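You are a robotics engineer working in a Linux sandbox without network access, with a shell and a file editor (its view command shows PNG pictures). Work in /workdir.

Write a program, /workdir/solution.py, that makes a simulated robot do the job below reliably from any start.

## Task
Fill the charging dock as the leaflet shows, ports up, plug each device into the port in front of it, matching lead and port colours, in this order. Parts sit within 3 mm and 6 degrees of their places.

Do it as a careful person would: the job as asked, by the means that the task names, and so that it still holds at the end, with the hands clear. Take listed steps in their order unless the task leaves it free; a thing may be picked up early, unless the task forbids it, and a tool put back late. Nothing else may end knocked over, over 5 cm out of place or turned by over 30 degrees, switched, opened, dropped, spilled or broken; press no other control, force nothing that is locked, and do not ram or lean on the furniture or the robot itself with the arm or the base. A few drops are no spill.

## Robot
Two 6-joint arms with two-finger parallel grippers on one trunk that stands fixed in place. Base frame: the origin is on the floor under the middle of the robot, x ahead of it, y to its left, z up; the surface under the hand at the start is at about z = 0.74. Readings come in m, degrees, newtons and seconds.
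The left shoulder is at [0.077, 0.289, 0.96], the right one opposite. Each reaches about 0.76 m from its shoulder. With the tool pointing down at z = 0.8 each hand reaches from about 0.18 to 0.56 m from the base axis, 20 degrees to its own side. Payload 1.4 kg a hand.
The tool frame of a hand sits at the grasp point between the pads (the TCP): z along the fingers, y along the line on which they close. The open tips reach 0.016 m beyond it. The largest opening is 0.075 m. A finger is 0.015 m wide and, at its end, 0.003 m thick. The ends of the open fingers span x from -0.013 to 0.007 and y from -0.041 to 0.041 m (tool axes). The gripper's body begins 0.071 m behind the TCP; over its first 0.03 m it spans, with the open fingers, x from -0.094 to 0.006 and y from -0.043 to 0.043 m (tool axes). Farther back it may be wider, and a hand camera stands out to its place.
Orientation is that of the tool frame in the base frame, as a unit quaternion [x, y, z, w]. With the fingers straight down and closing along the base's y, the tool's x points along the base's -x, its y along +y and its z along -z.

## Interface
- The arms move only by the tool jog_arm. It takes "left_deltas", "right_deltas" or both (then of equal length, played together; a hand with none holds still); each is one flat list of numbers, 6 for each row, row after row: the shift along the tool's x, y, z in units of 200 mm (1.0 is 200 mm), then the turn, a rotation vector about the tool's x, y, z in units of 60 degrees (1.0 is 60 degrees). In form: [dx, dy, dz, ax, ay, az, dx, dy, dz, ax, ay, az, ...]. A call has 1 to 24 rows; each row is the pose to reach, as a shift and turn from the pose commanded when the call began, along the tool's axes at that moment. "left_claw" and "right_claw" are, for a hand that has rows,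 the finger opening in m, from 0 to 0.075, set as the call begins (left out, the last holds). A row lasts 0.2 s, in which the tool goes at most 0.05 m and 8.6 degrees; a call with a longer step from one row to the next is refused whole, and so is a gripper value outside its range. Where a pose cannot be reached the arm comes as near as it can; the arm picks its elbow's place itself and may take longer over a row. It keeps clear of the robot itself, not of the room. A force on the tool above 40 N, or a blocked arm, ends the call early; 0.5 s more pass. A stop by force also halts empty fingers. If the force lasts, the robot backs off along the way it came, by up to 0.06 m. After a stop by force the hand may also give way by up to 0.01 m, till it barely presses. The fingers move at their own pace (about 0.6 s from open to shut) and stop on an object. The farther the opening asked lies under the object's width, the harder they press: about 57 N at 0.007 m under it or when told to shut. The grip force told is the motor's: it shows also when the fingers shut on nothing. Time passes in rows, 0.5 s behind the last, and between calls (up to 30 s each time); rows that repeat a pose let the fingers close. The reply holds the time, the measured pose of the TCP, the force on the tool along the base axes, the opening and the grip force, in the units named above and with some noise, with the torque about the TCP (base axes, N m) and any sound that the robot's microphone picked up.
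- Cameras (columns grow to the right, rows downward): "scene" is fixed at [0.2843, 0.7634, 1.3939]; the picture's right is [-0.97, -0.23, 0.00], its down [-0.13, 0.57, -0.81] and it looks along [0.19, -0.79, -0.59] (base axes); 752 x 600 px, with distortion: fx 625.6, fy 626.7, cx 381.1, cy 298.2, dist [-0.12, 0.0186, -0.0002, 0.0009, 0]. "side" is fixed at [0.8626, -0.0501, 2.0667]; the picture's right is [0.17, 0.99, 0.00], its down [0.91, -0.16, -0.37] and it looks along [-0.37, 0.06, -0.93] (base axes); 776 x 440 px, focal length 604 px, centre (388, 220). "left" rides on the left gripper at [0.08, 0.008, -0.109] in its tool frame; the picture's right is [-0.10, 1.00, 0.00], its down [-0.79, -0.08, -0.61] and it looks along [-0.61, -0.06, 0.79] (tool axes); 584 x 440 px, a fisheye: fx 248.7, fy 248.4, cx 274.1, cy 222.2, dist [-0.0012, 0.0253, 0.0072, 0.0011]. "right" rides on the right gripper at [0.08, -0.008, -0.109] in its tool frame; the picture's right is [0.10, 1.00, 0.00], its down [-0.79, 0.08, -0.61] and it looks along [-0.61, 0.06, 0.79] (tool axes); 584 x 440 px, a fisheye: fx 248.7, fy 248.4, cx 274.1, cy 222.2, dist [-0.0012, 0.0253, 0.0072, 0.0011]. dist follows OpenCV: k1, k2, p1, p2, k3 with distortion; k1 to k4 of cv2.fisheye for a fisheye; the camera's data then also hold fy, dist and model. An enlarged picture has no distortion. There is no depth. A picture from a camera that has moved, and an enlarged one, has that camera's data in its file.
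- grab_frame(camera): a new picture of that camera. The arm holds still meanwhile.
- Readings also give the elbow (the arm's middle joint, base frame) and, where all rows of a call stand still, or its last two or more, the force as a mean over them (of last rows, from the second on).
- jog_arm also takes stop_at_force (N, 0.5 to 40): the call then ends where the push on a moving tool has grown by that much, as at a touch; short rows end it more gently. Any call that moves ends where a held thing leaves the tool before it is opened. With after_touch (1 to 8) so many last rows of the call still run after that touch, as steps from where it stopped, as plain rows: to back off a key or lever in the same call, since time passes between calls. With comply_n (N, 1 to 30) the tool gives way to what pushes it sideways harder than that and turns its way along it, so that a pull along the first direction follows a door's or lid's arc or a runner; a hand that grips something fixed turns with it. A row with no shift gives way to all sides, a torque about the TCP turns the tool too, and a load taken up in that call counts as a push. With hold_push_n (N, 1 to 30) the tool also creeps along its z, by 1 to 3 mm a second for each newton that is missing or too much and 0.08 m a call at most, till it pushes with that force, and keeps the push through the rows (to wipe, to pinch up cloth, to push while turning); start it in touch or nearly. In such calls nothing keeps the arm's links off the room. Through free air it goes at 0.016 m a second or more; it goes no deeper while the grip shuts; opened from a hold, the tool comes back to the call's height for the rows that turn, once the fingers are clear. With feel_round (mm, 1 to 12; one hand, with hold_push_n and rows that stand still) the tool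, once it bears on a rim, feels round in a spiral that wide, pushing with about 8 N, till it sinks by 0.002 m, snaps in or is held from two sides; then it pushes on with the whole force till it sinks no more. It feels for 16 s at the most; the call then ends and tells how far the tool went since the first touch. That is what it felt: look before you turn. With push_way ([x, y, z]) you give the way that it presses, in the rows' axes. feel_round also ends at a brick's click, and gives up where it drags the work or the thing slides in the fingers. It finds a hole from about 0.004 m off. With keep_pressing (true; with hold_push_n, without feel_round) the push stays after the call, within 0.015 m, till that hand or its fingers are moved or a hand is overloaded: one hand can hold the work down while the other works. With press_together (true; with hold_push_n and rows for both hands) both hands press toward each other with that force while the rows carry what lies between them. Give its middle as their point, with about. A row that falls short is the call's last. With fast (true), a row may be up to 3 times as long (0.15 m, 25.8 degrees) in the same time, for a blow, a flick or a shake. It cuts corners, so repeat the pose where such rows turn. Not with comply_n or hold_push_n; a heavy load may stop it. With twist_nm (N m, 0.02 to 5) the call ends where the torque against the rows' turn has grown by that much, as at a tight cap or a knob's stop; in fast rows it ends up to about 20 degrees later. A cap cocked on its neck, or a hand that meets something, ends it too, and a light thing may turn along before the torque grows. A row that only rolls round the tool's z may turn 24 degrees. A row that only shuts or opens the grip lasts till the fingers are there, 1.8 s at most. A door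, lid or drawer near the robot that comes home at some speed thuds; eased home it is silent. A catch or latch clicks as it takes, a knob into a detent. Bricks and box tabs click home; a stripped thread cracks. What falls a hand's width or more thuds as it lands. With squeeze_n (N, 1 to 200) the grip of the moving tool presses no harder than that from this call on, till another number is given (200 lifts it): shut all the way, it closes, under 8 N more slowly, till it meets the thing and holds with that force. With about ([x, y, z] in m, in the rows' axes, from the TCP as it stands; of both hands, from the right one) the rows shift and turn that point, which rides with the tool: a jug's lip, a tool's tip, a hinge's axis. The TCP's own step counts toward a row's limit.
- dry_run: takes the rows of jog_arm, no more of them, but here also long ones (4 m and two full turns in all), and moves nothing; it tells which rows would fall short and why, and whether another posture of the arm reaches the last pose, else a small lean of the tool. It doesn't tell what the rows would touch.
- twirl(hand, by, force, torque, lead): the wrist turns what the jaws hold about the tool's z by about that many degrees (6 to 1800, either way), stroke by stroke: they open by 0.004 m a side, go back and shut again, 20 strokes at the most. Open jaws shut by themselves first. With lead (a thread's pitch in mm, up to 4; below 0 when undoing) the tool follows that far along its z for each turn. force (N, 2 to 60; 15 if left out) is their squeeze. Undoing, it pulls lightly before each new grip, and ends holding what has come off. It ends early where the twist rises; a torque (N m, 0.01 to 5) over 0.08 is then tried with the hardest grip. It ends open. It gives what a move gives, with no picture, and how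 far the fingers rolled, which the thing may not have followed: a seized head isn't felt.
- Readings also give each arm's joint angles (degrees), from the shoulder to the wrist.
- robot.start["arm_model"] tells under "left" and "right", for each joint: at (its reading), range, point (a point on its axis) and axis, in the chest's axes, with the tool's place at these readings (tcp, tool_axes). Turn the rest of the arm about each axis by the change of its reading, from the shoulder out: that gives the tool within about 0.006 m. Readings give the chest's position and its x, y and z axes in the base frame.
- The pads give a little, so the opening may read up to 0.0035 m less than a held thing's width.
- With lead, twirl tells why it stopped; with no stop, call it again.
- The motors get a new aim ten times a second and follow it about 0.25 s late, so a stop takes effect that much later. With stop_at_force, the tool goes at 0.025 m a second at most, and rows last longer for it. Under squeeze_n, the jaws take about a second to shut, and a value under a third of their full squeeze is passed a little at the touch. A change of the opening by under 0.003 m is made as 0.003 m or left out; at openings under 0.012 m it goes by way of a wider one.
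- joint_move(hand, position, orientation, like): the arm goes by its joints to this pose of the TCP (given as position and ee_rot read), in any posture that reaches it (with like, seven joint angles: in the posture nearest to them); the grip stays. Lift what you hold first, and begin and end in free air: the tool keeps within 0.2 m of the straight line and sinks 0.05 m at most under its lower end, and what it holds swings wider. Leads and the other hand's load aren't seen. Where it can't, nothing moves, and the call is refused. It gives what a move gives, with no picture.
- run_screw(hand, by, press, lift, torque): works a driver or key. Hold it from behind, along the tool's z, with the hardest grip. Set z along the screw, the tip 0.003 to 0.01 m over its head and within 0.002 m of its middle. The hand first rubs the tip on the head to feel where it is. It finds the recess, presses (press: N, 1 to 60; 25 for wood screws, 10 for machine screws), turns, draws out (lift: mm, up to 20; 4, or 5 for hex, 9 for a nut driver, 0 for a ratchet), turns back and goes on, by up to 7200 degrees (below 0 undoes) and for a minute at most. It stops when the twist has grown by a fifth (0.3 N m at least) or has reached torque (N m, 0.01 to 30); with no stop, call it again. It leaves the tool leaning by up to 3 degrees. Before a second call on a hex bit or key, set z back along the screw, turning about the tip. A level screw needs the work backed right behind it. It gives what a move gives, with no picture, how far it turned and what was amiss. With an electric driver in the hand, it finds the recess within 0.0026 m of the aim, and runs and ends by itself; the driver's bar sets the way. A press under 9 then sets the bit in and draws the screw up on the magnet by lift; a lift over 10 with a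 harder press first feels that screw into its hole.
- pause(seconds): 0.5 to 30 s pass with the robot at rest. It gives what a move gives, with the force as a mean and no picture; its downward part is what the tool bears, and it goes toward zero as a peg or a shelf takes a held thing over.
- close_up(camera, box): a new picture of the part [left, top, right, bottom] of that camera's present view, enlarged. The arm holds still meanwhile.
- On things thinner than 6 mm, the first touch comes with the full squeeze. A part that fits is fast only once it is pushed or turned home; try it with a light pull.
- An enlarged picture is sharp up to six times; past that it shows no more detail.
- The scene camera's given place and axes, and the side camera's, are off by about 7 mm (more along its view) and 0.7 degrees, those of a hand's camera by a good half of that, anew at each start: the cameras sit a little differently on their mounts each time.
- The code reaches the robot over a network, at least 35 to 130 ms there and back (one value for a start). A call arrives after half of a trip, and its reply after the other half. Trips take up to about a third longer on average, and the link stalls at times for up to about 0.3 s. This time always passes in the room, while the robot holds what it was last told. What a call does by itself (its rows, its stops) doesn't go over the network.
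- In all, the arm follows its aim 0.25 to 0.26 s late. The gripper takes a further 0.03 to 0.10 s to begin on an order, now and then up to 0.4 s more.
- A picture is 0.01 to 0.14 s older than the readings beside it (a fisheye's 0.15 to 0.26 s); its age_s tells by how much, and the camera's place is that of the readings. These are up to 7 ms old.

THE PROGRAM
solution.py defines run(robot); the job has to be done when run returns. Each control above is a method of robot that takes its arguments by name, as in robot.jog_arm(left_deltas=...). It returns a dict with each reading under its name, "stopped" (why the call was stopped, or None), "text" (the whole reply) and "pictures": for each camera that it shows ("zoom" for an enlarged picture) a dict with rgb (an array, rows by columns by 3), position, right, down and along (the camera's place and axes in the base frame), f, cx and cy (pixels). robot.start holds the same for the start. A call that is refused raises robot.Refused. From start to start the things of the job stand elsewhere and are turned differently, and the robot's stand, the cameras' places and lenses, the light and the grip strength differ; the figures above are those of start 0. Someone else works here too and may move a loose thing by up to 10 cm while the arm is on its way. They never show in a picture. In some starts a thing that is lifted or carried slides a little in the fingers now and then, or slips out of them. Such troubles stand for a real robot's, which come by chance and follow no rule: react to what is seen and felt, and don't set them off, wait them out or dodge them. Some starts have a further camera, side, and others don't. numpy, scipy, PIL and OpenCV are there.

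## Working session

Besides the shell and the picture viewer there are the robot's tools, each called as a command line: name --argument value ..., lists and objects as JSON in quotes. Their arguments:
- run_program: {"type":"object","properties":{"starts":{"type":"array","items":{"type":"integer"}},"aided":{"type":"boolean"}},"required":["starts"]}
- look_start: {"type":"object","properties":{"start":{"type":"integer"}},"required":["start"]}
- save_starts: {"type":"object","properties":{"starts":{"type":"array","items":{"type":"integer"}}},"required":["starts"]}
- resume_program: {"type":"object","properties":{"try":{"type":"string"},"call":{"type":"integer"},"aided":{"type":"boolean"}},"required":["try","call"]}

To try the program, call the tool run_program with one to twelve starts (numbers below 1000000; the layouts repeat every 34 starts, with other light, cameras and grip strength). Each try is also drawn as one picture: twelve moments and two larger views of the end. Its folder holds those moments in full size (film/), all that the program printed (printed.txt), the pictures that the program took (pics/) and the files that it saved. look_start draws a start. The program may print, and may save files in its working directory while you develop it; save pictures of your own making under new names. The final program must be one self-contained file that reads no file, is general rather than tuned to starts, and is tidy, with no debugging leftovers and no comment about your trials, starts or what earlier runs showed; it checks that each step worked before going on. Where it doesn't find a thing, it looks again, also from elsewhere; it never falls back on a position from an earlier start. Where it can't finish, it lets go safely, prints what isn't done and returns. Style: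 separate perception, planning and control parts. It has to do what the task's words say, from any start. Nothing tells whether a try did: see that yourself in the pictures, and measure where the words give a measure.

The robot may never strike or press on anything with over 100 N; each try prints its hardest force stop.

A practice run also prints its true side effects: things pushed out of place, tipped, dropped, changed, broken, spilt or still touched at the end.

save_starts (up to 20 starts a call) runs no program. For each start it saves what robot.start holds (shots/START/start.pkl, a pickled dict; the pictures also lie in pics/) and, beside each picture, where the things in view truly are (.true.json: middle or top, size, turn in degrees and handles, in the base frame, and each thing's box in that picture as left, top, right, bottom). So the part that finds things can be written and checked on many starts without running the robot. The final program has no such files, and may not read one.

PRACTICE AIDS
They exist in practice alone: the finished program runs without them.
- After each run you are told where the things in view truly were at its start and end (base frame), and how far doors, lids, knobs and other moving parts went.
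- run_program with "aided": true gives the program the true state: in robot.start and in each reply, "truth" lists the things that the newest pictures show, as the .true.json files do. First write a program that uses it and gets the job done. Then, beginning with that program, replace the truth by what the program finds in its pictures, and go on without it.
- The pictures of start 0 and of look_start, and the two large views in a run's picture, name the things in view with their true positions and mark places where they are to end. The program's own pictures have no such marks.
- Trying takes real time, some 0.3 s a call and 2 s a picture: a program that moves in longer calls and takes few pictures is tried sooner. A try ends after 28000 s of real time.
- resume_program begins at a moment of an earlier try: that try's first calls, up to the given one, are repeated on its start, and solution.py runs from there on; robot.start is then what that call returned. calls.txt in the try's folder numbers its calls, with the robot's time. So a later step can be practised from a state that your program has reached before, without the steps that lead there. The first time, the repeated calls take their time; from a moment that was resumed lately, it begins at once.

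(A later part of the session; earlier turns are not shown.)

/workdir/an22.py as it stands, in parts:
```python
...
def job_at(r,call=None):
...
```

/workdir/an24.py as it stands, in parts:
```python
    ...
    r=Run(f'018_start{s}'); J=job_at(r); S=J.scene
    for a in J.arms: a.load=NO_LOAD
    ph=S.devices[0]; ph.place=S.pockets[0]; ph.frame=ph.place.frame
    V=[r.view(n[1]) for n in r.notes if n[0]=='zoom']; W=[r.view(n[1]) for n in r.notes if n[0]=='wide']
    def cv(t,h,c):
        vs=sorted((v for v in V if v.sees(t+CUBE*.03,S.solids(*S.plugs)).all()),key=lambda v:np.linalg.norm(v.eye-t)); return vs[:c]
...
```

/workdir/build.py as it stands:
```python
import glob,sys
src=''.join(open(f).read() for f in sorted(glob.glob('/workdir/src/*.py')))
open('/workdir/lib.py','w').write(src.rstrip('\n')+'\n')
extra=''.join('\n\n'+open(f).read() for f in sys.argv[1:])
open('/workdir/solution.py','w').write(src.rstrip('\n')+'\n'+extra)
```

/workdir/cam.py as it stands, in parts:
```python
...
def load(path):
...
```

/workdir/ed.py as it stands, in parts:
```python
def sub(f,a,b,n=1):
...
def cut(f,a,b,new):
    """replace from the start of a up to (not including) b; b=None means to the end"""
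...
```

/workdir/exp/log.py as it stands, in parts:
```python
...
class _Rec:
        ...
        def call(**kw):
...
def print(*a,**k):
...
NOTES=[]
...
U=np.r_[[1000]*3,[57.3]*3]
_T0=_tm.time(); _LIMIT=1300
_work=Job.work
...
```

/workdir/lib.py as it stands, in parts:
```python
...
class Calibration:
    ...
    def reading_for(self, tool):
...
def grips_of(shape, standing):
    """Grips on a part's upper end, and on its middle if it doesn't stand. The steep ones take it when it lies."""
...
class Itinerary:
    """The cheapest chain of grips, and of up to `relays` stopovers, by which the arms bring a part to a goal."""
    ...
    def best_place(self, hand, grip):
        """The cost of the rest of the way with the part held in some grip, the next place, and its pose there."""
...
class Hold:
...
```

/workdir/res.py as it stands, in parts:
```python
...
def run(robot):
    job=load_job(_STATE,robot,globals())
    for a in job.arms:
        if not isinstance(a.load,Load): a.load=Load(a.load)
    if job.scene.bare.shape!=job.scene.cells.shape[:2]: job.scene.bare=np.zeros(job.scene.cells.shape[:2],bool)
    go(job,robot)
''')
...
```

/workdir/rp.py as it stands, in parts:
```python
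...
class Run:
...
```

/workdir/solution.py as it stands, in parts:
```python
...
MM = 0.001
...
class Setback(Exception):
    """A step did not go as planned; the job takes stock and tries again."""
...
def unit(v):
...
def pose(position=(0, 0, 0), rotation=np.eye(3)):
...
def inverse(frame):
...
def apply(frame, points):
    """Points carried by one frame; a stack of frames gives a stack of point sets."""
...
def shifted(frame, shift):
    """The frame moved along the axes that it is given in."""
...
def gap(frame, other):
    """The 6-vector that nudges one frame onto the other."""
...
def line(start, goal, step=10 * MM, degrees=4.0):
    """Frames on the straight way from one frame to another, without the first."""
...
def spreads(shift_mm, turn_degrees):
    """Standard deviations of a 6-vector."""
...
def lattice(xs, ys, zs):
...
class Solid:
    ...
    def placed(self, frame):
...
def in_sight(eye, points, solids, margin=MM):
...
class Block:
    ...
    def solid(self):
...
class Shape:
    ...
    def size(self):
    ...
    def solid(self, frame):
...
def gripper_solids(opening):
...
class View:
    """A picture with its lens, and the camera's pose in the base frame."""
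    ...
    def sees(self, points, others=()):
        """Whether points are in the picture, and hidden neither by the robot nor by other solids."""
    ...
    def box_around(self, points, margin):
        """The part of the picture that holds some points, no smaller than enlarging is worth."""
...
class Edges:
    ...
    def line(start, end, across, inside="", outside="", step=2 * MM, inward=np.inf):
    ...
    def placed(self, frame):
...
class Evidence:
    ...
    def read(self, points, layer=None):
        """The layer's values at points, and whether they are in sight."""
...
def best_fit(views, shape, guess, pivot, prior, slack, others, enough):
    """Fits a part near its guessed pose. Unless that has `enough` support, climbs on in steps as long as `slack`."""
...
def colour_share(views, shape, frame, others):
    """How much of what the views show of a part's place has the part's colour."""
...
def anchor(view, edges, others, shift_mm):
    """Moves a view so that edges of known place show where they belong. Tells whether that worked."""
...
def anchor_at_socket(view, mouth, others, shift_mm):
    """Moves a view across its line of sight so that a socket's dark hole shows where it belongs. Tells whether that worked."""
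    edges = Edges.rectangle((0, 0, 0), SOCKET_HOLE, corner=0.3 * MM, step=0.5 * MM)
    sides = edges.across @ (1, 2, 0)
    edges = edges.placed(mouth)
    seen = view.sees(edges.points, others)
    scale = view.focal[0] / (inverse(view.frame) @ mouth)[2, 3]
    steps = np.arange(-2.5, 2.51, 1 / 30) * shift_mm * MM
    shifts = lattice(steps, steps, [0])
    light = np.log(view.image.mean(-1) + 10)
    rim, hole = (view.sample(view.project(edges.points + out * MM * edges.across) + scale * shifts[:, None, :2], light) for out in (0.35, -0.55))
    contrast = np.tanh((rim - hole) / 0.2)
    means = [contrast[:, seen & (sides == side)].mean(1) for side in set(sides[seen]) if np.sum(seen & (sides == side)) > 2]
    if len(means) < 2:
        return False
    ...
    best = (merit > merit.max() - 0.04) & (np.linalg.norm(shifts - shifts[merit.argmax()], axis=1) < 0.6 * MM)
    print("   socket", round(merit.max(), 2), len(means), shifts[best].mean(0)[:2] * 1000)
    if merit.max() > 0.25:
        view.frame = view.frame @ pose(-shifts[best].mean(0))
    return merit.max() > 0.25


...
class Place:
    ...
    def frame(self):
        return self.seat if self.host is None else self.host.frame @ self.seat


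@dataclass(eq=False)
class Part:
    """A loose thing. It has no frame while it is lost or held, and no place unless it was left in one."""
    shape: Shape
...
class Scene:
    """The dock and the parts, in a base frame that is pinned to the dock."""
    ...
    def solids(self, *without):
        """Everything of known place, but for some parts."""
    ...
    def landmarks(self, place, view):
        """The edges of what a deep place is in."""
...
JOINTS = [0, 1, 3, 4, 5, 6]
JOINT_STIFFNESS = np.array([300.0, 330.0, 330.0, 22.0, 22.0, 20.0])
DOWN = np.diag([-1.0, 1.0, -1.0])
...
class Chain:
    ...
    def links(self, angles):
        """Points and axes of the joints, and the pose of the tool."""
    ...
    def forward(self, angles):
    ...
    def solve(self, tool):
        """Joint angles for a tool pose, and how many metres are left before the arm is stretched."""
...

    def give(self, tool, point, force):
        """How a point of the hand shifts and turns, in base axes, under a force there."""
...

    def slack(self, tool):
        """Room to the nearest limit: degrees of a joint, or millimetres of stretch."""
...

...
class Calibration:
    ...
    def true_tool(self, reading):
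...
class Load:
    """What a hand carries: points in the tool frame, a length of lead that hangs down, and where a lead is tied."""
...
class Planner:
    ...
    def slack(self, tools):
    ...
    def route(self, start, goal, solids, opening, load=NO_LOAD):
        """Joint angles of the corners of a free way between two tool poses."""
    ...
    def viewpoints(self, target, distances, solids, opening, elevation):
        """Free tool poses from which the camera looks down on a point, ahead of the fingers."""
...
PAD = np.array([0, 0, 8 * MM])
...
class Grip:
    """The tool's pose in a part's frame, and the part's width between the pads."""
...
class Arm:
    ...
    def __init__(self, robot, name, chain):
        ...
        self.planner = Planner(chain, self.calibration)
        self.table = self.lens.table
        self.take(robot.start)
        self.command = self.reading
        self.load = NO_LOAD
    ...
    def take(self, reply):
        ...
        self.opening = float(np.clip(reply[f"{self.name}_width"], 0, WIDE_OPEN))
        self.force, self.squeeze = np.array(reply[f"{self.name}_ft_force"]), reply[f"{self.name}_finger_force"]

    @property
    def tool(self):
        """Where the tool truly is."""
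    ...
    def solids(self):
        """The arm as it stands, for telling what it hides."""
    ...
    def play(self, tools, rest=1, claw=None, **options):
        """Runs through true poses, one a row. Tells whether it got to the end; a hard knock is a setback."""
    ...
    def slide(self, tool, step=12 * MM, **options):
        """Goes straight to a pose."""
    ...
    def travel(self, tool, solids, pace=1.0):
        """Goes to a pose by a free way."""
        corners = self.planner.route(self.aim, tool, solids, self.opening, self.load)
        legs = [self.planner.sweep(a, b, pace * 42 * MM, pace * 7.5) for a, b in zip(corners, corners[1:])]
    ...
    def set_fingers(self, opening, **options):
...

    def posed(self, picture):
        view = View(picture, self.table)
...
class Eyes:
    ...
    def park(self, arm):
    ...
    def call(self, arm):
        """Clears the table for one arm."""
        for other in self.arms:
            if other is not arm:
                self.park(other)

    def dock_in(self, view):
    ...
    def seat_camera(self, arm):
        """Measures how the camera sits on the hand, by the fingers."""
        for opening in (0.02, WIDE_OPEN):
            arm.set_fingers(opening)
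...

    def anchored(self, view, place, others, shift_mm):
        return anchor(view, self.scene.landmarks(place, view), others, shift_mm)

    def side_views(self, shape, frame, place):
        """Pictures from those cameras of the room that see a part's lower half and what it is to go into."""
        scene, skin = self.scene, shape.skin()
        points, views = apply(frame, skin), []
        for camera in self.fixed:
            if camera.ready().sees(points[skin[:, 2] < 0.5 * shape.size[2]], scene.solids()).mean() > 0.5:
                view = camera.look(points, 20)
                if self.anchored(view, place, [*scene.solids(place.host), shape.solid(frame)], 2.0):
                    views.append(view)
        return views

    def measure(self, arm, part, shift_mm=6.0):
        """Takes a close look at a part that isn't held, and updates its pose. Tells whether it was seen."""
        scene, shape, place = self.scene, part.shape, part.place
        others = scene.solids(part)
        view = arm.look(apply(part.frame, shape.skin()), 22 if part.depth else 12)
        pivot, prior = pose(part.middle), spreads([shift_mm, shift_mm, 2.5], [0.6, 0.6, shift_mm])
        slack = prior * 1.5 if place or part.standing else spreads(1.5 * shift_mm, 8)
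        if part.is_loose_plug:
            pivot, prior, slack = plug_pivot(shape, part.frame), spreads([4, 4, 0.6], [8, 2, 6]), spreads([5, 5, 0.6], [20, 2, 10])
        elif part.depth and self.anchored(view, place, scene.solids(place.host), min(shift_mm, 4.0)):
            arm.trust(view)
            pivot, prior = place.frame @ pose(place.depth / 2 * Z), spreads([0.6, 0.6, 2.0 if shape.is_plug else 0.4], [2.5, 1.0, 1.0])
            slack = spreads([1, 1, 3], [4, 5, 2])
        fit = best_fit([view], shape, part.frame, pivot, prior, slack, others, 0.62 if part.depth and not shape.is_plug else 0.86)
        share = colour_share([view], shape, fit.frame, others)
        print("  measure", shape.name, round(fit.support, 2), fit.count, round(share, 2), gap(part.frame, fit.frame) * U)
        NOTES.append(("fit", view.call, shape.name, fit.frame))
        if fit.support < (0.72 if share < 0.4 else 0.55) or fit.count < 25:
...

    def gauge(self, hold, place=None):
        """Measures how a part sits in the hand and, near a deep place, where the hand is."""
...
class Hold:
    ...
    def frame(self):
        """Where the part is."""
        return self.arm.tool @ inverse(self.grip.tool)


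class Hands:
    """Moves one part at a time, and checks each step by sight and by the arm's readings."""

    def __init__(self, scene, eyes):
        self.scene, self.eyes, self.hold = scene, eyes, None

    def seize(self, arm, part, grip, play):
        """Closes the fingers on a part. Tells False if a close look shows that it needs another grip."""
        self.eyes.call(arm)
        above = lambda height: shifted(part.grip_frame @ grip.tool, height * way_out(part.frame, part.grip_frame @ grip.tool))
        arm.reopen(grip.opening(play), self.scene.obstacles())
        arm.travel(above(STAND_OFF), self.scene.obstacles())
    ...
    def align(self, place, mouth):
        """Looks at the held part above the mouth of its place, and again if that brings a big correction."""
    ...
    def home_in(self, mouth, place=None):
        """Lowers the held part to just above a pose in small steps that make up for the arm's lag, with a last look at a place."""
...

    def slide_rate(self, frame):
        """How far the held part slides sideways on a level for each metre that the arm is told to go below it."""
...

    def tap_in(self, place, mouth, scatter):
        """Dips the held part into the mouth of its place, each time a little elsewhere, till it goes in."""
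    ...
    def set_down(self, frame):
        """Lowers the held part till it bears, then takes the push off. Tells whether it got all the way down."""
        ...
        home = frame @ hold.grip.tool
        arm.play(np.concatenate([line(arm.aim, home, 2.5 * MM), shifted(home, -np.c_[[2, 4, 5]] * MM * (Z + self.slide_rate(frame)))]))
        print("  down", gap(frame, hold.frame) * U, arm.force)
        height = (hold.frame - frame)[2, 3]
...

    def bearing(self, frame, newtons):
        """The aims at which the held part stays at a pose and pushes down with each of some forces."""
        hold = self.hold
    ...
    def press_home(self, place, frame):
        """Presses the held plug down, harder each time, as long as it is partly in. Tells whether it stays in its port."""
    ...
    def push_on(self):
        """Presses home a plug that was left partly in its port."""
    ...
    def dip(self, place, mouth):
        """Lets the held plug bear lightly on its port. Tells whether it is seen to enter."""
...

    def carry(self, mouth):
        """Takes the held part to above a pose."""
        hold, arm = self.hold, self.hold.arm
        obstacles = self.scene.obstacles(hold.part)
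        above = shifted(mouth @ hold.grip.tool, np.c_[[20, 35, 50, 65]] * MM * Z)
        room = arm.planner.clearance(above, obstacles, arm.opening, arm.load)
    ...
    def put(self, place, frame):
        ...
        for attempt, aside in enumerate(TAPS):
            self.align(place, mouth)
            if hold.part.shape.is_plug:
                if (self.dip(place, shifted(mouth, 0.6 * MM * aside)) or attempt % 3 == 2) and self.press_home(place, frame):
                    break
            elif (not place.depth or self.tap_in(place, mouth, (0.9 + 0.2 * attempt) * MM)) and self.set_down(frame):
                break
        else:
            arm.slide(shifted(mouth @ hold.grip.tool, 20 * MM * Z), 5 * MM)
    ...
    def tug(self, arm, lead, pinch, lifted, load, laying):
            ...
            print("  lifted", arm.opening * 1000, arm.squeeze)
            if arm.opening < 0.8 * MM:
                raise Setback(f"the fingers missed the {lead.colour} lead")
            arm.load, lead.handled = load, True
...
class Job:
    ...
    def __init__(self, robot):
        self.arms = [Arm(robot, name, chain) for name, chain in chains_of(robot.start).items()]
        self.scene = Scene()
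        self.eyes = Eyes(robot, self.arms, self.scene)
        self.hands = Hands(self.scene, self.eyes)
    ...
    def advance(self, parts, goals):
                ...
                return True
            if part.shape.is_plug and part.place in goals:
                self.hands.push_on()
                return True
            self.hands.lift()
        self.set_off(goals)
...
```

```bash
cd /workdir && cp -r src src_ctx8 && cat > an42.py <<'E'
import pickle,glob
for d in sorted(glob.glob('runs/0*_start*')):
    try: log=pickle.load(open(d+'/log.pkl','rb'))
    except Exception as e: continue
    if isinstance(log,tuple): log=log[0]
    s=[(i,r['heard']) for i,(n,kw,r) in enumerate(log) if r.get('heard')]
    if s: print(d,s[:12])
log=pickle.load(open('runs/022_start20/log.pkl','rb'))[0]
for i,(n,kw,r) in enumerate(log):
    if r.get('heard'): print(i,n,{k:v for k,v in r.items() if k not in('pictures',)}); break
E
python3 an42.py; cat an36.py; cat an41.py; cat rp.py | head -60; cat an22.py
```

```text
import sys
from an22 import *
from fits import SH
def crop(r,c,J,place,half=0.016,size=520,model=True):
    v=r.view(c); m=place.frame@pose(place.depth*Z); u=v.project(m[:3,3]+0.004*Z); k=np.linalg.norm(v.project(m[:3,3]+0.004*Z+v.frame[:3,0]*half)-u); s=size/2/k
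    M=np.array([[s,0,size/2-s*u[0]],[0,s,size/2-s*u[1]]]); im=cv2.warpAffine(v.rgb,M,(size,size),flags=cv2.INTER_CUBIC)
    im=(255*(im/255.)**0.7).astype(np.uint8)
    def dr(P,col):
        for p in v.project(P)*s+M[:,2]:
            if abs(p).max()<4000: cv2.circle(im,tuple(int(round(x*8)) for x in p),10,col,-1,cv2.LINE_AA,3)
    if model:
        dr(J.scene.landmarks(place,v).points,(255,0,255))
        for n in r.notes:
            if n[0]=='fit' and n[1]==c: dr(apply(n[3],shape_edges(SH[n[2]],v,n[3]).points),(0,255,0))
    return label(im,c)
if __name__=='__main__':
    r=Run(sys.argv[1]); cs=[int(x) for x in sys.argv[4:]]; J=job_at(r,cs[0]); lead=J.scene.leads[int(sys.argv[2])]
    tile([crop(r,c,J,lead.socket if sys.argv[3]=='n' else lead.port) for c in cs],'pics/a.png',3)
from an36 import *
r=Run('022_start20'); J=job_at(r,200); place=J.scene.leads[0].socket; ims=[]
mouth=place.frame@pose(place.depth*Z)
for c in (205,206,207,209,210,216,217,222,223,231,232,235,236,237,242,246,247,255,256,261,274,275,280,289,299,300,305,315):
    if c not in r.files: continue
    v=r.view(c); F=[n[3] for n in r.notes if n[0]=='fit' and n[1]==c]
    others=[b.solid().placed(F[0]) for b in NARROW_PLUGS[0].blocks] if F else []
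    print(c,end=' '); t=time.time(); ok=anchor_at_socket(v,mouth,others,3.0)
    r.views[c]=(v.frame,*r.views[c][1:])
    J.scene.landmarks=lambda p,v: Edges.rectangle((0,0,0),SOCKET_HOLE).placed(mouth)
    notes,r.notes=r.notes,[]; ims.append(label(crop(r,c,J,place,size=230),f'{c} {ok}')); r.notes=notes
print(time.time()-t)
tile(ims,'pics/a.png',7)
import pickle,glob,json,numpy as np,cv2
from PIL import Image
import lib
np.set_printoptions(linewidth=200,suppress=True,precision=2)
U=np.r_[[1000]*3,[57.3]*3]; lib.U=U
class Run:
    def __init__(s,d):
        s.d=d=d if '/' in d else glob.glob(f'runs/{d}')[0]
        s.log,s.notes,s.views=pickle.load(open(f'{d}/log.pkl','rb'))
        fs=sorted((f for f in glob.glob(f'{d}/pics/*.png') if not f.split('/')[-1].startswith('000_')),key=lambda f:int(f.split('/')[-1].split('_')[0]))
        ks=[k for k,l in enumerate(s.log) if k and l[2].get('pictures')]
        s.files=dict(zip(ks[::-1],fs[::-1])); s.seed=int(d.split('start')[-1].split('_')[0])
    def rgb(s,i): return np.array(Image.open(s.files[i]).convert('RGB'))
    def view(s,i):
        p=dict(list(s.log[i][2]['pictures'].values())[0]); p['rgb']=s.rgb(i)
        f,t,b=s.views[i]; v=lib.View(p,t); v.frame=f; v.blockers=[lib.Solid(*x) for x in b]; v.call=i; return v
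    def tagged(s,*t): return [n for n in s.notes if n[:len(t)]==t]
def draw(v,pts,col=(0,255,0),im=None,r=0,k=1):
    if im is None: im=cv2.resize(v.rgb,None,fx=k,fy=k,interpolation=cv2.INTER_CUBIC) if k!=1 else v.rgb.copy()
    for u in (v.project(pts)+.5)*k-.5:
        if abs(u).max()<5000: cv2.circle(im,tuple(int(round(x*8)) for x in u),int(r*8)+6,col,-1,cv2.LINE_AA,3)
    return im
def label(im,t): cv2.putText(im,str(t),(4,22),0,.7,(255,255,0),2); return im
def tile(ims,out,cols=3,w=None):
    if w: ims=[cv2.resize(i,(w,int(i.shape[0]*w/i.shape[1])),interpolation=cv2.INTER_AREA) for i in ims]
    h=max(i.shape[0] for i in ims); w=max(i.shape[1] for i in ims)
    W=np.zeros((h*((len(ims)+cols-1)//cols),w*cols,3),np.uint8)
    for k,i in enumerate(ims): W[k//cols*h:k//cols*h+i.shape[0],k%cols*w:k%cols*w+i.shape[1]]=i
    Image.fromarray(W).save(out)
def true_scene(seed,dock,off):
    from tr import truth
    from lib import Scene,flat_pose,inverse,RACK_SLOTS,resting,LYING,turn,Y
    S=Scene(); S.dock=dock; T=truth(seed)
    def fr(t): return flat_pose(t['centre'][0]+off[0],t['centre'][1]+off[1],t['foot_top_z'][0],t['yaw']+90)
    for p,n in zip(S.devices,('small phone','big battery pack','slim battery pack','pocket speaker')):
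        if n in T: p.frame=fr(T[n])
    S.rack.frame=S.devices[0].frame@inverse(RACK_SLOTS[0])
    for p,F in zip(S.dividers,RACK_SLOTS[1:]): p.frame=S.rack.frame@F
    for p in S.wide_plugs+S.narrow_plugs:
        t=T.get(p.shape.name)
        if t: p.frame=resting(p.shape,LYING[0],np.array(t['centre'])+(*off,0),t['yaw']-90)@lib.pose((0,0,p.shape.body.centre[2]-p.shape.size[2]/2))
    return S
OFF={3:(.004,-.0046),5:(-.0038,.009),10:(0,-.013),13:(.009,-.002),14:(-.003,.0045),26:(.013,-.0087)}
import sys,pickle,time
from rp import *
import lib
from lib import *
exec(open('exp/snap.py').read())
def job_at(r,call=None):
    sn=pickle.load(open(r.d+'/snaps.pkl','rb')); k=max(c for c in sn if call is None or c<=call) if call is None or any(c<=call for c in sn) else min(sn)
    J=load_job(sn[k],None,vars(lib))
    if J.scene.bare.shape!=J.scene.cells.shape[:2]: J.scene.bare=np.zeros(J.scene.cells.shape[:2],bool)
    return J
if __name__=='__main__':
    r=Run('018_start4'); J=job_at(r)
    ks=[k for k in r.files if r.log[k][0]=='grab_frame' and 45<k<73]
    views=[r.view(k) for k in ks]; print(ks)
    part=J.scene.devices[1]; part.frame=None
    ev=J.eyes.evidence(views,part); shape=part.shape
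    corners = (*TABLE_AREA[0], TABLE_Z + 3 * MM), (*TABLE_AREA[1], TABLE_Z + shape.size[2])
    print(blobs(shape,ev,*corners,20)*1000)
    for st,tb in ((STANDING,False),(LYING,True)):
        for sc,f,flat in search(shape,ev,*corners,st,tb):
            t=time.time()
            fit=fit_part(views,shape,f,pose(apply(f,shape.body.centre)),spreads([8,8,1],[.5,.5,10]),J.scene.solids(part),WIDE_REACHES[:4])
            print(round(sc,2),flat,apply(f,shape.body.centre)*1000,round(fit.support,2),fit.count,apply(fit.frame,shape.body.centre)*1000,round(time.time()-t,1))Traceback (most recent call last):
  File "/workdir/an42.py", line 6, in <module>
    s=[(i,r['heard']) for i,(n,kw,r) in enumerate(log) if r.get('heard')]
                            ^^^^^^^^
ValueError: too many values to unpack (expected 3)
```

```bash
cd /workdir && python3 sm.py 022_start20 0 999 dip press gauge down plug pinched lifted laid | cut -c1-170 | head -120
```

```text
[20] PICK phone 5 left [-27 -20 0 ] 0.016 m0.64/0.98 PUT goal
[31] gauge phone 2 0.52 85 0.95 [-1.49 -0.11 -1.45 -0.1 1.31 -0.17] a
[38] gauge phone 2 0.62 110 0.94 [ 1.39 -0.09 -6.06 -0.07 -1. 0.01] t
[44] down [-1.6 0.09 -0.82 -0.37 -0.61 -0.06] [ 5.6 -3. 7.3] m0.67/0.98
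[64] plug narrow red plug 1.69 [ 323.01 -159.62 743.75] [-0.44 -0.9 0. ] -1.0
[64] plug wide red plug 1.47 [ 290.26 -141.18 748.1 ] [-0.45 -0.89 0. ] -0.87
[64] HANDY red 18.8 0
[70] TUG 27 [ 258.45 -294.8 756.52] [ 60. -15. 0.] 0.2134020939724543
[78] pinched 1.5 56.9
[79] lifted 1.1 57.3
[84] laid 1.1 57.2
[97] plug narrow red plug 1.68 [244.86 -46.98 743.75] [0.79 0.62 0. ] -1.0
[102] plug wide red plug 1.68 [ 247.32 -107.51 744.5 ] [0.76 0.65 0. ] -1.0
[102] HANDY red 8.0 1
[102] PICK wide red plug 8 left [40 37 0 ] 0.016 m0.87/1.0 PUT goal
[116] gauge wide red plug 2 0.7 154 0.23 [ 0.56 -0.05 -1.24 -0.11 1.52 0.26] a
[123] gauge wide red plug 2 0.61 137 0.16 [-0.21 -0.02 -0.04 -0.03 0.84 0.09]
[127] gauge wide red plug 1 0.88 67 0.25 [-0.04 0.04 0.04 -0.26 0.07 0. ]
[127] dip [-0.23 -0.18 -2.52 -0.09 -0.22 0.05] [-1.9 1.7 3.9]
[128] press 10 [-0.43 0.76 -1.44 0.56 -0.31 0.14] [-2.6 -0.4 10.1]
[129] press 16 [-1.21 1.41 -3.66 0.81 -0.14 0.15] [-8.6 5. 21.6]
[130] press 21 [-3.13 2.99 -8.1 1.37 0.13 0.33] [-11. 2.5 26.8]
[131] press 24 [-3.69 3.35 -9.75 1.56 0.39 0.45] [-16.3 5.1 32.5]
[133] gauge wide red plug 1 0.76 38 0.0 [ 0.09 -0.11 -0.04 0.08 -0.01 -0.11]
[133] down [ 0.58 -0.08 0.02 0.58 -0.56 0.16] [ 0.6 -1.9 -0.1] m0.87/0.95
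[147] plug narrow red plug 1.42 [371.62 58.98 749.3 ] [0.27 0.96 0.07] 0.17
[147] HANDY red 22.8 1
[147] PICK narrow red plug 22 right [ 74 -20 -0 ] 0.016 m0.6/0.92 PUT relay
[169] plug narrow red plug 1.62 [343.71 -47. 746.47] [-0.22 0.97 0. ] 0.87
[169] HANDY red 15.9 1
[169] PICK narrow red plug 15 right [102 20 0 ] 0.016 m0.76/1.0 PUT relay
[192] plug narrow red plug 1.65 [239.99 -67.5 746.47] [0.51 0.86 0. ] 0.87
[192] HANDY red 8.4 1
[192] PICK narrow red plug 8 left [59 37 0 ] 0.016 m0.86/1.0 PUT goal
[207] gauge narrow red plug 2 0.55 101 0.5 [-1.08 -0.22 -2. -0.18 0.03 -0.1 ] a
[211] gauge narrow red plug 2 0.45 85 0.05 [-0.65 0.07 -0.83 0.03 0.52 -0.07] a
[218] gauge narrow red plug 2 0.48 89 0.05 [-1.85 0.09 0.31 -0.04 1.87 -0.03]
[224] gauge narrow red plug 2 0.5 77 0.0 [-0.67 0.08 0.16 0.09 0.03 -0.05]
[224] dip [ 0.25 0.6 -1.16 0.07 -0.05 -0.06] [ 1.5 -1.1 4.7]
[225] press 10 [ 5.46 -2.28 4.09 -0.43 -1.41 0.17] [-2.6 1.6 10.1]
[226] press 16 [ 6.06 -1.76 1.66 0.09 -1.77 0.42] [-5.1 0.2 19. ]
[227] press 21 [ 4.73 -1.18 -4.63 0.83 -0.98 0.45] [-7.4 2. 23.2]
[228] press 24 [ 3.21 0.36 -7.28 1.68 -0.56 0.26] [-10.2 -0.2 27. ]
[229] press 27 [ 3.16 0.39 -8.98 1.94 -0.46 0. ] [-14.3 0.1 34.3]
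[233] gauge narrow red plug 1 0.69 73 0.09 [ 1.99 -0.16 0.27 -0.66 -9.08 0.12]
[233] down [ 9.28 -1.1 7.34 -0.71 -11.2 0.69] [-0.2 0.5 0.7]
[237] gauge narrow red plug 2 0.39 72 0.48 [-2.44 0.14 0.23 0.15 1.22 0.16]
[237] SETBACK the narrow red plug is not in the hand as it should be PUT goal
[244] gauge narrow red plug 1 0.55 65 0.61 [-12.19 1.25 2.63 2.07 27.16 1.4 ] a
[248] gauge narrow red plug 2 0.45 74 0.03 [-13.73 -0.91 4.25 -0.23 7.71 0.74] a
[250] gauge narrow red plug 1 0.59 55 0.02 [ 19.13 -0.13 -0.72 -1.83 -15.34 4.1 ] a
[257] gauge narrow red plug 2 0.55 107 0.0 [ 5.64 -1.31 0.65 -2.39 -9.71 -0.36]
[261] gauge narrow red plug 1 0.62 54 0.0 [-0.21 -0.01 0.19 -0.17 0.07 -0.08]
[261] dip [ 1.56 -2.85 -1.32 -0.93 -0.79 -0.1 ] [-1.5 1.6 4.1]
[265] gauge narrow red plug 1 0.75 77 0.02 [ 2.75 -0.33 0.3 -1.1 -10.84 -0.66] a
[269] gauge narrow red plug 1 0.58 61 0.52 [-0.4 0.11 0.02 0.06 0.13 0.07] a
[276] gauge narrow red plug 2 0.48 89 0.22 [-0.98 0.15 0.16 0.22 0.91 0.02]
[281] gauge narrow red plug 1 0.69 54 0.21 [ 0.02 -0.04 -0.01 -0.04 0.05 -0.09]
[281] dip [-0.53 -0.43 -3.14 0.17 0.57 -0.29] [-3.5 2.4 1.9]
[282] press 10 [ 2.38 -3.24 1.03 -0.56 -0.61 -0.36] [-0.4 -0.2 10.9]
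[283] press 16 [ 2.56 -3.86 -1.4 -0.15 -0.36 -0.43] [-5. 2.2 17.1]
[284] press 21 [ 3.04 -4.4 -3.72 -0.11 -0.47 -0.54] [-5.7 0.6 23.1]
[285] press 24 [ 1.29 -3.69 -8.78 0.16 0.25 -0.52] [-6.8 0.5 22.3]
[286] press 27 [ 0.04 -3.19 -11.46 0.47 0.65 -0.63] [-6.3 1. 28.1]
[287] press 30 [ -0.17 -3.62 -12.56 0.69 1.01 -0.52] [-10.2 2.2 34. ]
[290] gauge narrow red plug 1 0.64 54 0.67 [ 0.02 -0.04 0.02 -0.07 0.03 -0.07]
[290] down [ 4.89 -3.24 3.14 -0.46 -0.91 0.1 ] [ 0.6 0.1 -0.4]
[294] gauge narrow red plug 1 0.51 57 0.62 [ 0.07 -0.01 -0. -0.07 -0.02 -0.1 ] a
[301] gauge narrow red plug 2 0.56 99 0.55 [ 2.1 -0.22 0.76 -1.87 -13.3 -0.42]
[306] gauge narrow red plug 1 0.69 48 0.87 [ 0.02 -0.04 -0. 0.03 0. -0.2 ]
[306] dip [-3.76 1.34 -6.23 0.42 0.67 -0.35] [ 0.1 -0.8 -0.2]
[307] press 10 [-3.25 0.63 -2.83 0.06 0.47 -0.23] [ 0.1 -0.3 11.5]
[308] press 16 [-3.47 0.93 -4.37 0.35 0.82 -0.37] [-7.3 1.6 16.2]
[309] press 21 [-3.99 1.28 -5.91 0.57 1.18 -0.29] [-6.4 1.3 23. ]
[310] press 24 [-5.49 1.72 -7.82 0.75 1.17 -0.48] [-3.8 0. 24.4]
[311] press 27 [ -6.75 2.29 -12.1 0.98 1.75 -0.38] [-5.4 0.7 24.2]
[312] press 30 [ -7.5 2.37 -13.46 1.23 2. -0.41] [-5.5 0.7 26.9]
[313] press 33 [ -7.95 2.7 -14.29 1.13 2.22 -0.44] [-2.8 -0.2 31.8]
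[316] gauge narrow red plug 1 0.66 45 0.92 [ 0.27 -0.07 -0.02 0.22 -0.17 -0. ]
[316] down [-0.63 1.09 -0.43 0.4 -0.21 0.07] [ 3.8 -2.2 0.6] m0.62/0.92
[319] PICK narrow red plug 6 left [ -7 -26 2] 0.016 m0.56/0.98
[328] SETBACK the left arm refused a move: row 1 steps farther than a row can; nothing moved
[329] ASIDE narrow red plug 1.3 [253.64 -99.75 733.66]
[334] SETBACK another part was in hand
[351] plug wide white plug 1.22 [ 647.71 -101.29 748.1 ] [-0.06 -1. 0. ] 0.87
[351] plug narrow white plug 1.07 [ 685.72 -100.2 743.75] [ 0.03 -1. 0. ] -1.0
[351] HANDY white inf 0
[357] TUG 27 [ 660.49 -288.08 755.73] [ 0. -40. 0.] 0.17722125226749913
[365] pinched 0.0 45.2
[366] lifted 0.0 45.1
[368] SETBACK the fingers missed the white lead
```

```bash
cd /workdir && cat ed.py && python3 - <<'E'
import pickle
log=pickle.load(open('runs/022_start20/log.pkl','rb'))[0]
for i,(n,kw,r) in enumerate(log):
    if r.get('heard'): print(i,n,repr(r['heard']),[l for l in r['text'].split('\n') if 'hear' in l or 'snap' in l])
print([k for k in log[5][2]])
import glob,collections
c=collections.Counter()
for d in sorted(glob.glob('runs/0[12]*_start*')):
    try: log=pickle.load(open(d+'/log.pkl','rb'))[0]
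    except Exception: continue
    for l in log:
        if len(l)==3 and l[2].get('heard'): c[(d[5:],str(l[2]['heard']))]+=1
print(c)
E
```

```text
def sub(f,a,b,n=1):
    f='/workdir/src/'+f+'.py'; s=open(f).read(); assert s.count(a)>=1,(f,a); assert n!=1 or s.count(a)==1,('many',f,a); open(f,'w').write(s.replace(a,b))
def cut(f,a,b,new):
    """replace from the start of a up to (not including) b; b=None means to the end"""
    f='/workdir/src/'+f+'.py'; s=open(f).read(); assert s.count(a)==1,(f,a,s.count(a)); i=s.index(a); j=len(s) if b is None else s.index(b,i+1); open(f,'w').write(s[:i]+new+s[j:])
def add(f,new): open('/workdir/src/'+f+'.py','a').write(new)
128 jog_arm 'snap' ['heard: snap']
332 jog_arm 'pop' ['heard: pop']
['stopped', 'text', 't', 'left_position', 'left_ee_rot', 'left_ft_force', 'left_mean force', 'left_moment', 'left_width', 'left_finger_force', 'left_joint angles', 'left_elbow', 'right_position', 'right_ee_rot', 'right_ft_force', 'right_mean force', 'right_moment', 'right_width', 'right_finger_force', 'right_joint angles', 'right_elbow', "left joints allow a turn about the tool's z of", 'chest position', 'chest axes', 'pictures']
Counter({('019_start20', 'snap'): 1, ('021_start20', 'snap'): 1, ('021_start20', 'pop'): 1, ('022_start20', 'snap'): 1, ('022_start20', 'pop'): 1})
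```

```bash
cd /workdir && cat > e60.py <<'E'
from ed import *
# kinematics
sub('50_kin','JOINT_STIFFNESS = np.array([300.0, 330.0, 330.0, 22.0, 22.0, 20.0])','JOINT_STIFFNESS = np.array([154.0, 180.0, 209.0, 12.6, 13.4, 14.0])')
cut('50_kin','    def give(self','    def slack(self','''    def bearing(self, tool, point, newtons):
        """The aims at which the soft joints keep the tool at a pose while it pushes down at a point with each of some forces."""
        angles = self.solve(tool)[0]
        points, axes, model = self.links(angles)
        give = np.c_[newtons] * np.cross(axes, point - points)[:, 2] / JOINT_STIFFNESS
        return self.forward(angles - np.degrees(give)) @ inverse(model) @ tool

''')
# arm
sub('70_arm','''        self.table = self.lens.table
        self.take(robot.start)''','''        self.table = self.lens.table
        self.partner, self.empty_squeeze, self.snapped = None, 0.0, False
        self.take(robot.start)''')
sub('70_arm','''reply[f"{self.name}_finger_force"]
''','''reply[f"{self.name}_finger_force"]
        self.snapped |= "snap" in str(reply.get("heard"))
''')
sub('70_arm','corners = self.planner.route(self.aim, tool, solids, self.opening, self.load)','corners = self.planner.route(self.aim, tool, solids + self.partner.solids(), self.opening, self.load)')
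cut('70_arm','    def posed(self, picture):',None,'''    def placed(self, view):
        view.frame = self.tool @ self.calibration.mount
        view.blockers = [solid.placed(self.tool) for solid in gripper_solids(self.opening)] + self.partner.solids()
        return view

    def posed(self, picture):
        view = View(picture, self.table)
        self.reading = view.told @ inverse(self.calibration.nominal_mount)
        return self.placed(view)

    def ready(self):
        """The camera as it is now, for telling what it would see."""
        return self.placed(self.lens)

    def trust(self, view):
        """Takes the hand's pose from a view of its camera that has been set right."""
        self.offset = gap(self.calibration.true_tool(self.reading), view.frame @ inverse(self.calibration.mount))
        self.placed(view)

    def glance(self):
        """A wide picture."""
        return self.posed(self.robot.grab_frame(camera=self.name)["pictures"][self.name])

    def look(self, points, margin=6):
        """A close picture of some points, as far as the camera covers them."""
        box = self.ready().box_around(points, margin)
        return self.posed(self.robot.close_up(camera=self.name, box=box)["pictures"]["zoom"])
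''')
sub('36_fit','''    if merit.max() > 0.25:
        view.frame = view.frame @ pose(-shifts[best].mean(0))
    return merit.max() > 0.25''','''    if merit.max() > 0.6:
        view.frame = view.frame @ pose(-shifts[best].mean(0))
    return merit.max() > 0.6''')
# eyes
sub('72_eyes','''        """Measures how the camera sits on the hand, by the fingers."""
''','''        """Measures how hard empty fingers squeeze, and by them how the camera sits on the hand."""
        arm.set_fingers(0.0)
        arm.set_fingers(0.0)
        arm.empty_squeeze = arm.squeeze
''')
sub('72_eyes','''        for other in self.arms:
            if other is not arm:
                self.park(other)
''','''        self.park(arm.partner)
''')
cut('72_eyes','    def anchored(self','    def measure(self','''    def anchored(self, view, place, others, shift_mm):
        """Sets a view right by a device's socket, or else by the edges around a place. Tells whether that worked."""
        if place.host in self.scene.devices and anchor_at_socket(view, place.mouth, others, 3.0):
            return True
        return anchor(view, self.scene.landmarks(place, view), others, shift_mm)

    def post_watcher(self, hold, place):
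        """Brings the free hand's camera to where it sees a held plug and its port from the side."""
        arm, target = hold.arm.partner, place.mouth[:3, 3]
        around = self.scene.solids(place.host) + [solid.placed(pose(target - hold.frame[:3, 3] + 4 * MM * Z)) for solid in hold.arm.solids()]
        tools = arm.planner.viewpoints(target, (0.23, 0.34), self.scene.obstacles() + hold.arm.solids(), arm.opening, 24)
        eyes = (tools @ arm.calibration.mount)[:, :3, 3]
        clear = np.all([in_sight(point, eyes, around, 2 * MM) for point in target + lattice((-0.005, 0.005), [0], (0.004, 0.008))], 0)
        if clear.any():
            sights = unit(eyes[clear] - target)
            costs = np.abs(np.abs(sights @ hold.arm.tool[:3, 1]) - 0.85) + 0.5 * np.abs(sights[:, 2] - 0.52) + 0.5 / arm.planner.slack(tools[clear])
            print("  WATCH", len(tools), clear.sum(), sights[costs.argmin()], costs.min().round(2))
            with contextlib.suppress(Setback):
                arm.travel(tools[clear][costs.argmin()], self.scene.obstacles())

    def side_views(self, cameras, shape, frame, place):
        """Pictures from those of some cameras that see a part's lower end and what it is to go into."""
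        scene, skin = self.scene, shape.skin()
        points = apply(frame, skin)
        for camera in cameras:
            if camera.ready().sees(points[skin[:, 2] < (0.3 if shape.is_plug else 0.5) * shape.size[2]], scene.solids()).mean() > 0.5:
                view = camera.look(points, 20)
                if self.anchored(view, place, [*scene.solids(place.host), shape.solid(frame)], 2.0):
                    yield view

''')
cut('72_eyes','    def gauge(self, hold',None,'''    def gauge(self, hold, place):
        """Measures how a part sits in the hand and, near a deep place, where the hand is."""
        scene, arm, shape = self.scene, hold.arm, hold.part.shape
        others = scene.solids()
        views = [arm.look(apply(hold.frame, shape.skin()), 22)]
        if place.depth and self.anchored(views[0], place, [*scene.solids(place.host), shape.solid(hold.frame)], 3.0):
            arm.trust(views[0])
        if place.depth and not shape.is_plug:
            views += self.side_views(self.fixed, shape, hold.frame, place)
        prior = spreads([1.5, 0.4, 1.5], [0.8, 2, 0.8]) if len(views) > 1 else spreads([0.5, 0.4, 0.5], [0.8, 0.6, 0.8])
        fit = best_fit(views, shape, hold.frame, arm.tool @ pose(PAD), prior, spreads([4, 0.5, 4], [1, 9, 1]), others,
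                       0.8 if len(views) > 1 else 0.6)
        share = colour_share(views[:1], shape, fit.frame, others)
        print("  gauge", shape.name, len(views), round(fit.support, 2), fit.count, round(share, 2), gap(hold.frame, fit.frame) * U)
        for view in views: NOTES.append(("fit", view.call, shape.name, fit.frame))
        if fit.support < (0.6 if share < 0.35 and not shape.is_plug else 0.45):
            raise Setback(f"the {shape.name} is not in the hand as it should be")
        hold.seen_at(fit.frame)
        if shape.is_plug:
            self.gauge_from_side(hold, place, views[0].eye)

    def gauge_from_side(self, hold, place, eye):
        """Measures what the hand's own camera tells badly: how far from it a held plug's tip is, and how the plug leans."""
        shape, tip = hold.part.shape, hold.frame[:3, 3]
        sight = unit(tip - eye)
        across = unit(np.cross(hold.arm.tool[:3, 1], sight))
        pivot = pose(tip, np.c_[across, np.cross(sight, across), sight])
        for view in self.side_views([hold.arm.partner, *self.fixed], shape, hold.frame, place):
            fit = best_fit([view], shape, hold.frame, pivot, spreads([0.6, 0.3, 2.5], [0.3, 2.5, 0.3]),
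                           spreads([0.6, 0.3, 4], [0.3, 7, 0.3]), self.scene.solids(), 0.7)
            print("  side", round(fit.support, 2), fit.count, gap(hold.frame, fit.frame) * U)
            NOTES.append(("fit", view.call, shape.name, fit.frame))
            if fit.support > 0.5:
                return hold.seen_at(fit.frame)
''')
sub('40_scene','''        return self.seat if self.host is None else self.host.frame @ self.seat
''','''        return self.seat if self.host is None else self.host.frame @ self.seat

    @property
    def mouth(self):
        return self.frame @ pose(self.depth * Z)
''')
# hands
sub('80_hands','''        return self.arm.tool @ inverse(self.grip.tool)
''','''        return self.arm.tool @ inverse(self.grip.tool)

    def seen_at(self, frame):
        self.grip = Grip(inverse(frame) @ self.arm.tool, self.grip.width)
        self.arm.load = replace(self.arm.load, points=apply(inverse(self.grip.tool), self.part.shape.skin()))

    def bearing(self, frame, newtons):
        """The aims at which the part stays at a pose and pushes down with each of some forces."""
        return self.arm.chain.bearing(frame @ self.grip.tool, frame[:3, 3], newtons)
''')
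cut('80_hands','    def slide_rate(self','    def tap_in(self','')
sub('80_hands','''        arm.play(np.concatenate([line(arm.aim, home, 2.5 * MM), shifted(home, -np.c_[[2, 4, 5]] * MM * (Z + self.slide_rate(frame)))]))
''','''        give = (hold.bearing(frame, [1.0])[0] @ inverse(hold.grip.tool) - frame)[:3, 3]
        pushing = shifted(home, -np.c_[[2, 4, 5]] * MM * (0.25 * Z + 0.75 * give / give[2]))
        arm.play(np.concatenate([line(arm.aim, home, 2.5 * MM), pushing]))
''')
cut('80_hands','    def bearing(self, frame, newtons):\n        """The aims at which the held','    def carry(self','''    def press_home(self, mouth, frame):
        """Presses the held plug onto its port, harder and harder. Tells whether it is heard to snap in."""
        hold, arm = self.hold, self.hold.arm
        entered, pushed, arm.snapped = shifted(mouth, -2.5 * MM * Z), 0, False
        arm.slide(entered @ hold.grip.tool, 1.2 * MM)
        print("  dip", gap(frame, hold.frame) * U, arm.force)
        for newtons in (5, 10, 15, 20, *range(24, 41, 3)):
            arm.play(hold.bearing(entered, np.linspace(pushed, newtons, 4)))
            pushed = newtons
            print("  press", newtons, gap(frame, hold.frame) * U, arm.force, arm.snapped)
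            if arm.snapped or np.linalg.norm(arm.force) > 33:
                break
        if arm.snapped:
            arm.play(hold.bearing(frame, [pushed, min(pushed + 3, 25)]))
        arm.play(hold.bearing(frame if arm.snapped else entered, np.linspace(pushed, 0, 9)))
        print("  down", gap(frame, hold.frame) * U, arm.force, arm.snapped)
        return arm.snapped

''')
sub('80_hands','''        obstacles = self.scene.obstacles(hold.part)
''','''        self.eyes.call(arm)
        obstacles = self.scene.obstacles(hold.part)
''')
sub('80_hands','''            self.align(place, mouth)
            if hold.part.shape.is_plug:
                if (self.dip(place, shifted(mouth, 0.6 * MM * aside)) or attempt % 3 == 2) and self.press_home(place, frame):
                    break
            elif (not place.depth or self.tap_in(place, mouth, (0.9 + 0.2 * attempt) * MM)) and self.set_down(frame):
                break
''','''            if hold.part.shape.is_plug and attempt % 3 == 0:
                self.eyes.post_watcher(hold, place)
            self.align(place, mouth)
            if hold.part.shape.is_plug:
                self.home_in(shifted(mouth, 0.6 * MM * aside), place)
                if self.press_home(shifted(mouth, 0.6 * MM * aside), frame):
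                    break
            elif (not place.depth or self.tap_in(place, mouth, (0.9 + 0.2 * attempt) * MM)) and self.set_down(frame):
                break
''')
sub('80_hands','''            if arm.opening < 0.8 * MM:
''','''            if arm.squeeze < arm.empty_squeeze + 1.5:
''')
# job
sub('90_job','''        self.scene = Scene()
''','''        self.arms[0].partner, self.arms[1].partner = self.arms[::-1]
        self.scene = Scene()
''')
sub('90_job','''            if part.shape.is_plug and part.place in goals:
                self.hands.push_on()
                return True
''','')
E
python3 e60.py && grep -n "lens_at\|\.give(\|slide_rate\|eyes.gauge" src/*.py; python3 - <<'E'
s=open('/workdir/res.py').read()
s=s.replace("        if not isinstance(a.load,Load): a.load=Load(a.load)\n","        if not isinstance(a.load,Load): a.load=Load(a.load)\n        if not hasattr(a,'partner'): a.partner,a.empty_squeeze,a.snapped=job.arms[a is job.arms[0]],40.3,False\n")
open('/workdir/res.py','w').write(s)
s=open('/workdir/an22.py').read()
s=s.replace("    return J\n","    for a in J.arms:\n        if not hasattr(a,'partner'): a.partner,a.empty_squeeze,a.snapped=J.arms[a is J.arms[0]],40.3,False\n    return J\n",1)
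open('/workdir/an22.py','w').write(s)
E
python3 build.py exp/log.py; python3 -c "
import pickle
print(sorted(pickle.load(open('runs/022_start20/snaps.pkl','rb'))))"; grep -n "_BASE=" runs/022_start20/solution.py | cut -c1-30
```

```text
src/80_hands.py:111:            self.eyes.gauge(self.hold, place)
src/80_hands.py:122:                self.eyes.gauge(hold, place)
[20, 26, 48, 64, 102, 111, 147, 155, 169, 177, 192, 201, 238, 319, 329, 334, 351, 369]
2696:_BASE=421
```

```bash
cd /workdir && cat > e61.py <<'E'
from ed import *
sub('72_eyes','''        around = self.scene.solids(place.host) + [solid.placed(pose(target - hold.frame[:3, 3] + 4 * MM * Z)) for solid in hold.arm.solids()]
        tools = arm.planner.viewpoints(target, (0.23, 0.34), self.scene.obstacles() + hold.arm.solids(), arm.opening, 24)
        eyes = (tools @ arm.calibration.mount)[:, :3, 3]
        clear = np.all([in_sight(point, eyes, around, 2 * MM) for point in target + lattice((-0.005, 0.005), [0], (0.004, 0.008))], 0)
''','''        solids = self.scene.solids() + [solid.placed(pose(target - hold.frame[:3, 3] + 4 * MM * Z)) for solid in hold.arm.solids()]
        tools = arm.planner.viewpoints(target, (0.23, 0.34), solids + hold.arm.solids(), arm.opening, 24)
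        eyes = (tools @ arm.calibration.mount)[:, :3, 3]
        clear = np.all([in_sight(point, eyes, solids) for point in target + lattice((-0.005, 0.005), [0], (0.002, 0.008))], 0)
''')
E
python3 e61.py; python3 build.py exp/log.py; cat > an43.py <<'E'
from an22 import *
r=Run('022_start20'); J=job_at(r,201); S=J.scene
h0=J.hands.hold; print(h0.arm.name,h0.part.shape.name)
for a in J.arms: a.travel=lambda *x,**k: None
for li,lead in enumerate(S.leads):
    for plug,goal in lead.ends:
        for ai,arm in enumerate(J.arms):
          for gi in (2,5,11,1):
            g=grips_of(plug.shape,True)[gi]
            it=Itinerary(plug,[goal],[],0,J.planners,S.solids(plug))
            c,_,fr=it.best_place(ai,g)
            if not np.isfinite(c): continue
            arm.reading=arm.command=arm.calibration.reading_for(shifted(fr@g.tool,0.03*Z)); arm.offset[:]=0; arm.opening=g.width
            arm.partner.opening=0.03
            t=time.time(); print(plug.shape.name,arm.name,gi,round(c,1),end=' ')
            J.eyes.post_watcher(Hold(arm,plug,g),goal); 
        plug.frame,plug.place=goal.frame,goal
print(time.time()-t)
E
python3 an43.py | cut -c1-150
```

```text
left narrow red plug
wide red plug left 2 1.3 wide red plug left 5 2.8 wide red plug left 11 2.8 wide red plug right 2 1.3 narrow red plug left 2 1.2   WATCH 55 46 [-0.13 
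narrow red plug left 5 2.8   WATCH 243 241 [-0.86 -0.18  0.48] 0.04
narrow red plug left 11 2.8   WATCH 249 248 [-0.84 -0.1   0.53] 0.02
narrow red plug left 1 0.7   WATCH 50 41 [-0.12 -0.86  0.5 ] 0.04
narrow red plug right 2 1.2   WATCH 25 21 [-0.04  0.85  0.52] 0.05
narrow red plug right 5 2.8   WATCH 226 189 [-0.84  0.14  0.52] 0.02
narrow red plug right 11 2.8   WATCH 240 211 [-0.84  0.2   0.5 ] 0.03
wide white plug left 2 1.3   WATCH 62 36 [ 0.15 -0.85  0.5 ] 0.02
wide white plug left 1 0.9   WATCH 42 37 [-0.03 -0.85  0.53] 0.02
wide white plug right 2 1.3   WATCH 50 21 [-0.11  0.84  0.52] 0.02
wide white plug right 1 0.9   WATCH 20 13 [0.06 0.86 0.51] 0.03
narrow white plug left 2 1.2   WATCH 64 49 [-0.08 -0.85  0.53] 0.02
narrow white plug left 1 0.8   WATCH 40 29 [-0.19 -0.84  0.51] 0.02
narrow white plug right 2 1.2   WATCH 36 16 [-0.19  0.84  0.51] 0.04
narrow white plug right 5 2.8   WATCH 251 214 [-0.84  0.19  0.51] 0.02
narrow white plug right 11 2.8   WATCH 226 184 [-0.85  0.14  0.51] 0.02
narrow white plug right 1 2.3   WATCH 33 18 [-0.19  0.83  0.52] 0.03
wide blue plug left 2 1.3   WATCH 60 23 [ 0.06 -0.86  0.51] 0.03
wide blue plug left 1 0.7   WATCH 16 11 [ 0.06 -0.85  0.53] 0.04
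wide blue plug right 2 1.3   WATCH 46 11 [-0.2   0.85  0.49] 0.03
wide blue plug right 5 3.0   WATCH 191 164 [-0.86  0.13  0.5 ] 0.03
wide blue plug right 11 3.0   WATCH 177 155 [-0.85  0.09  0.52] 0.01
wide blue plug right 1 0.7   WATCH 24 14 [-0.1   0.85  0.52] 0.01
narrow blue plug left 2 1.3   WATCH 42 31 [-0.16 -0.85  0.5 ] 0.03
narrow blue plug right 2 1.2   WATCH 41 24 [-0.16  0.83  0.54] 0.03
narrow blue plug right 5 2.8   WATCH 278 237 [-0.84 -0.02  0.54] 0.03
narrow blue plug right 11 2.8   WATCH 288 252 [-0.86  0.1   0.5 ] 0.03
narrow blue plug right 1 0.7   WATCH 53 37 [-0.16  0.84  0.52] 0.02
wide yellow plug left 2 1.3   WATCH 47 16 [-0.03 -0.85  0.52] 0.02
wide yellow plug left 1 0.8   WATCH 23 17 [-0.21 -0.84  0.5 ] 0.03
wide yellow plug right 2 1.3   WATCH 58 24 [-0.05  0.85  0.52] 0.01
wide yellow plug right 5 2.9   WATCH 230 207 [-0.83  0.18  0.53] 0.04
wide yellow plug right 11 2.9   WATCH 239 220 [-0.81  0.17  0.56] 0.07
wide yellow plug right 1 0.7   WATCH 42 26 [0.06 0.85 0.52] 0.02
narrow yellow plug left 2 1.3   WATCH 32 22 [-0.17 -0.84  0.52] 0.04
narrow yellow plug right 2 1.2   WATCH 47 20 [-0.24  0.85  0.47] 0.04
narrow yellow plug right 5 2.8   WATCH 250 221 [-0.82  0.24  0.52] 0.02
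narrow yellow plug right 11 2.8   WATCH 269 227 [-0.83  0.21  0.51] 0.01
narrow yellow plug right 1 0.7   WATCH 41 23 [-0.2   0.84  0.51] 0.03
0.4147980213165283
```

```bash
cd /workdir && sed -i 's/_LIMIT=1300/_LIMIT=1700/' exp/log.py && python3 res.py 022_start20 192
```

```text
022_start20 index 192 call 613 snaps [20, 26, 48, 64, 102, 111, 147, 155, 169, 177, 192, 201, 238, 319, 329, 334, 351, 369]
```

```bash
cd /workdir && python3 res.py 018_start20 421 | cut -c1-60
```

```text
018_start20 index 421 call 421 snaps [66, 74, 86, 95, 108, 1
```

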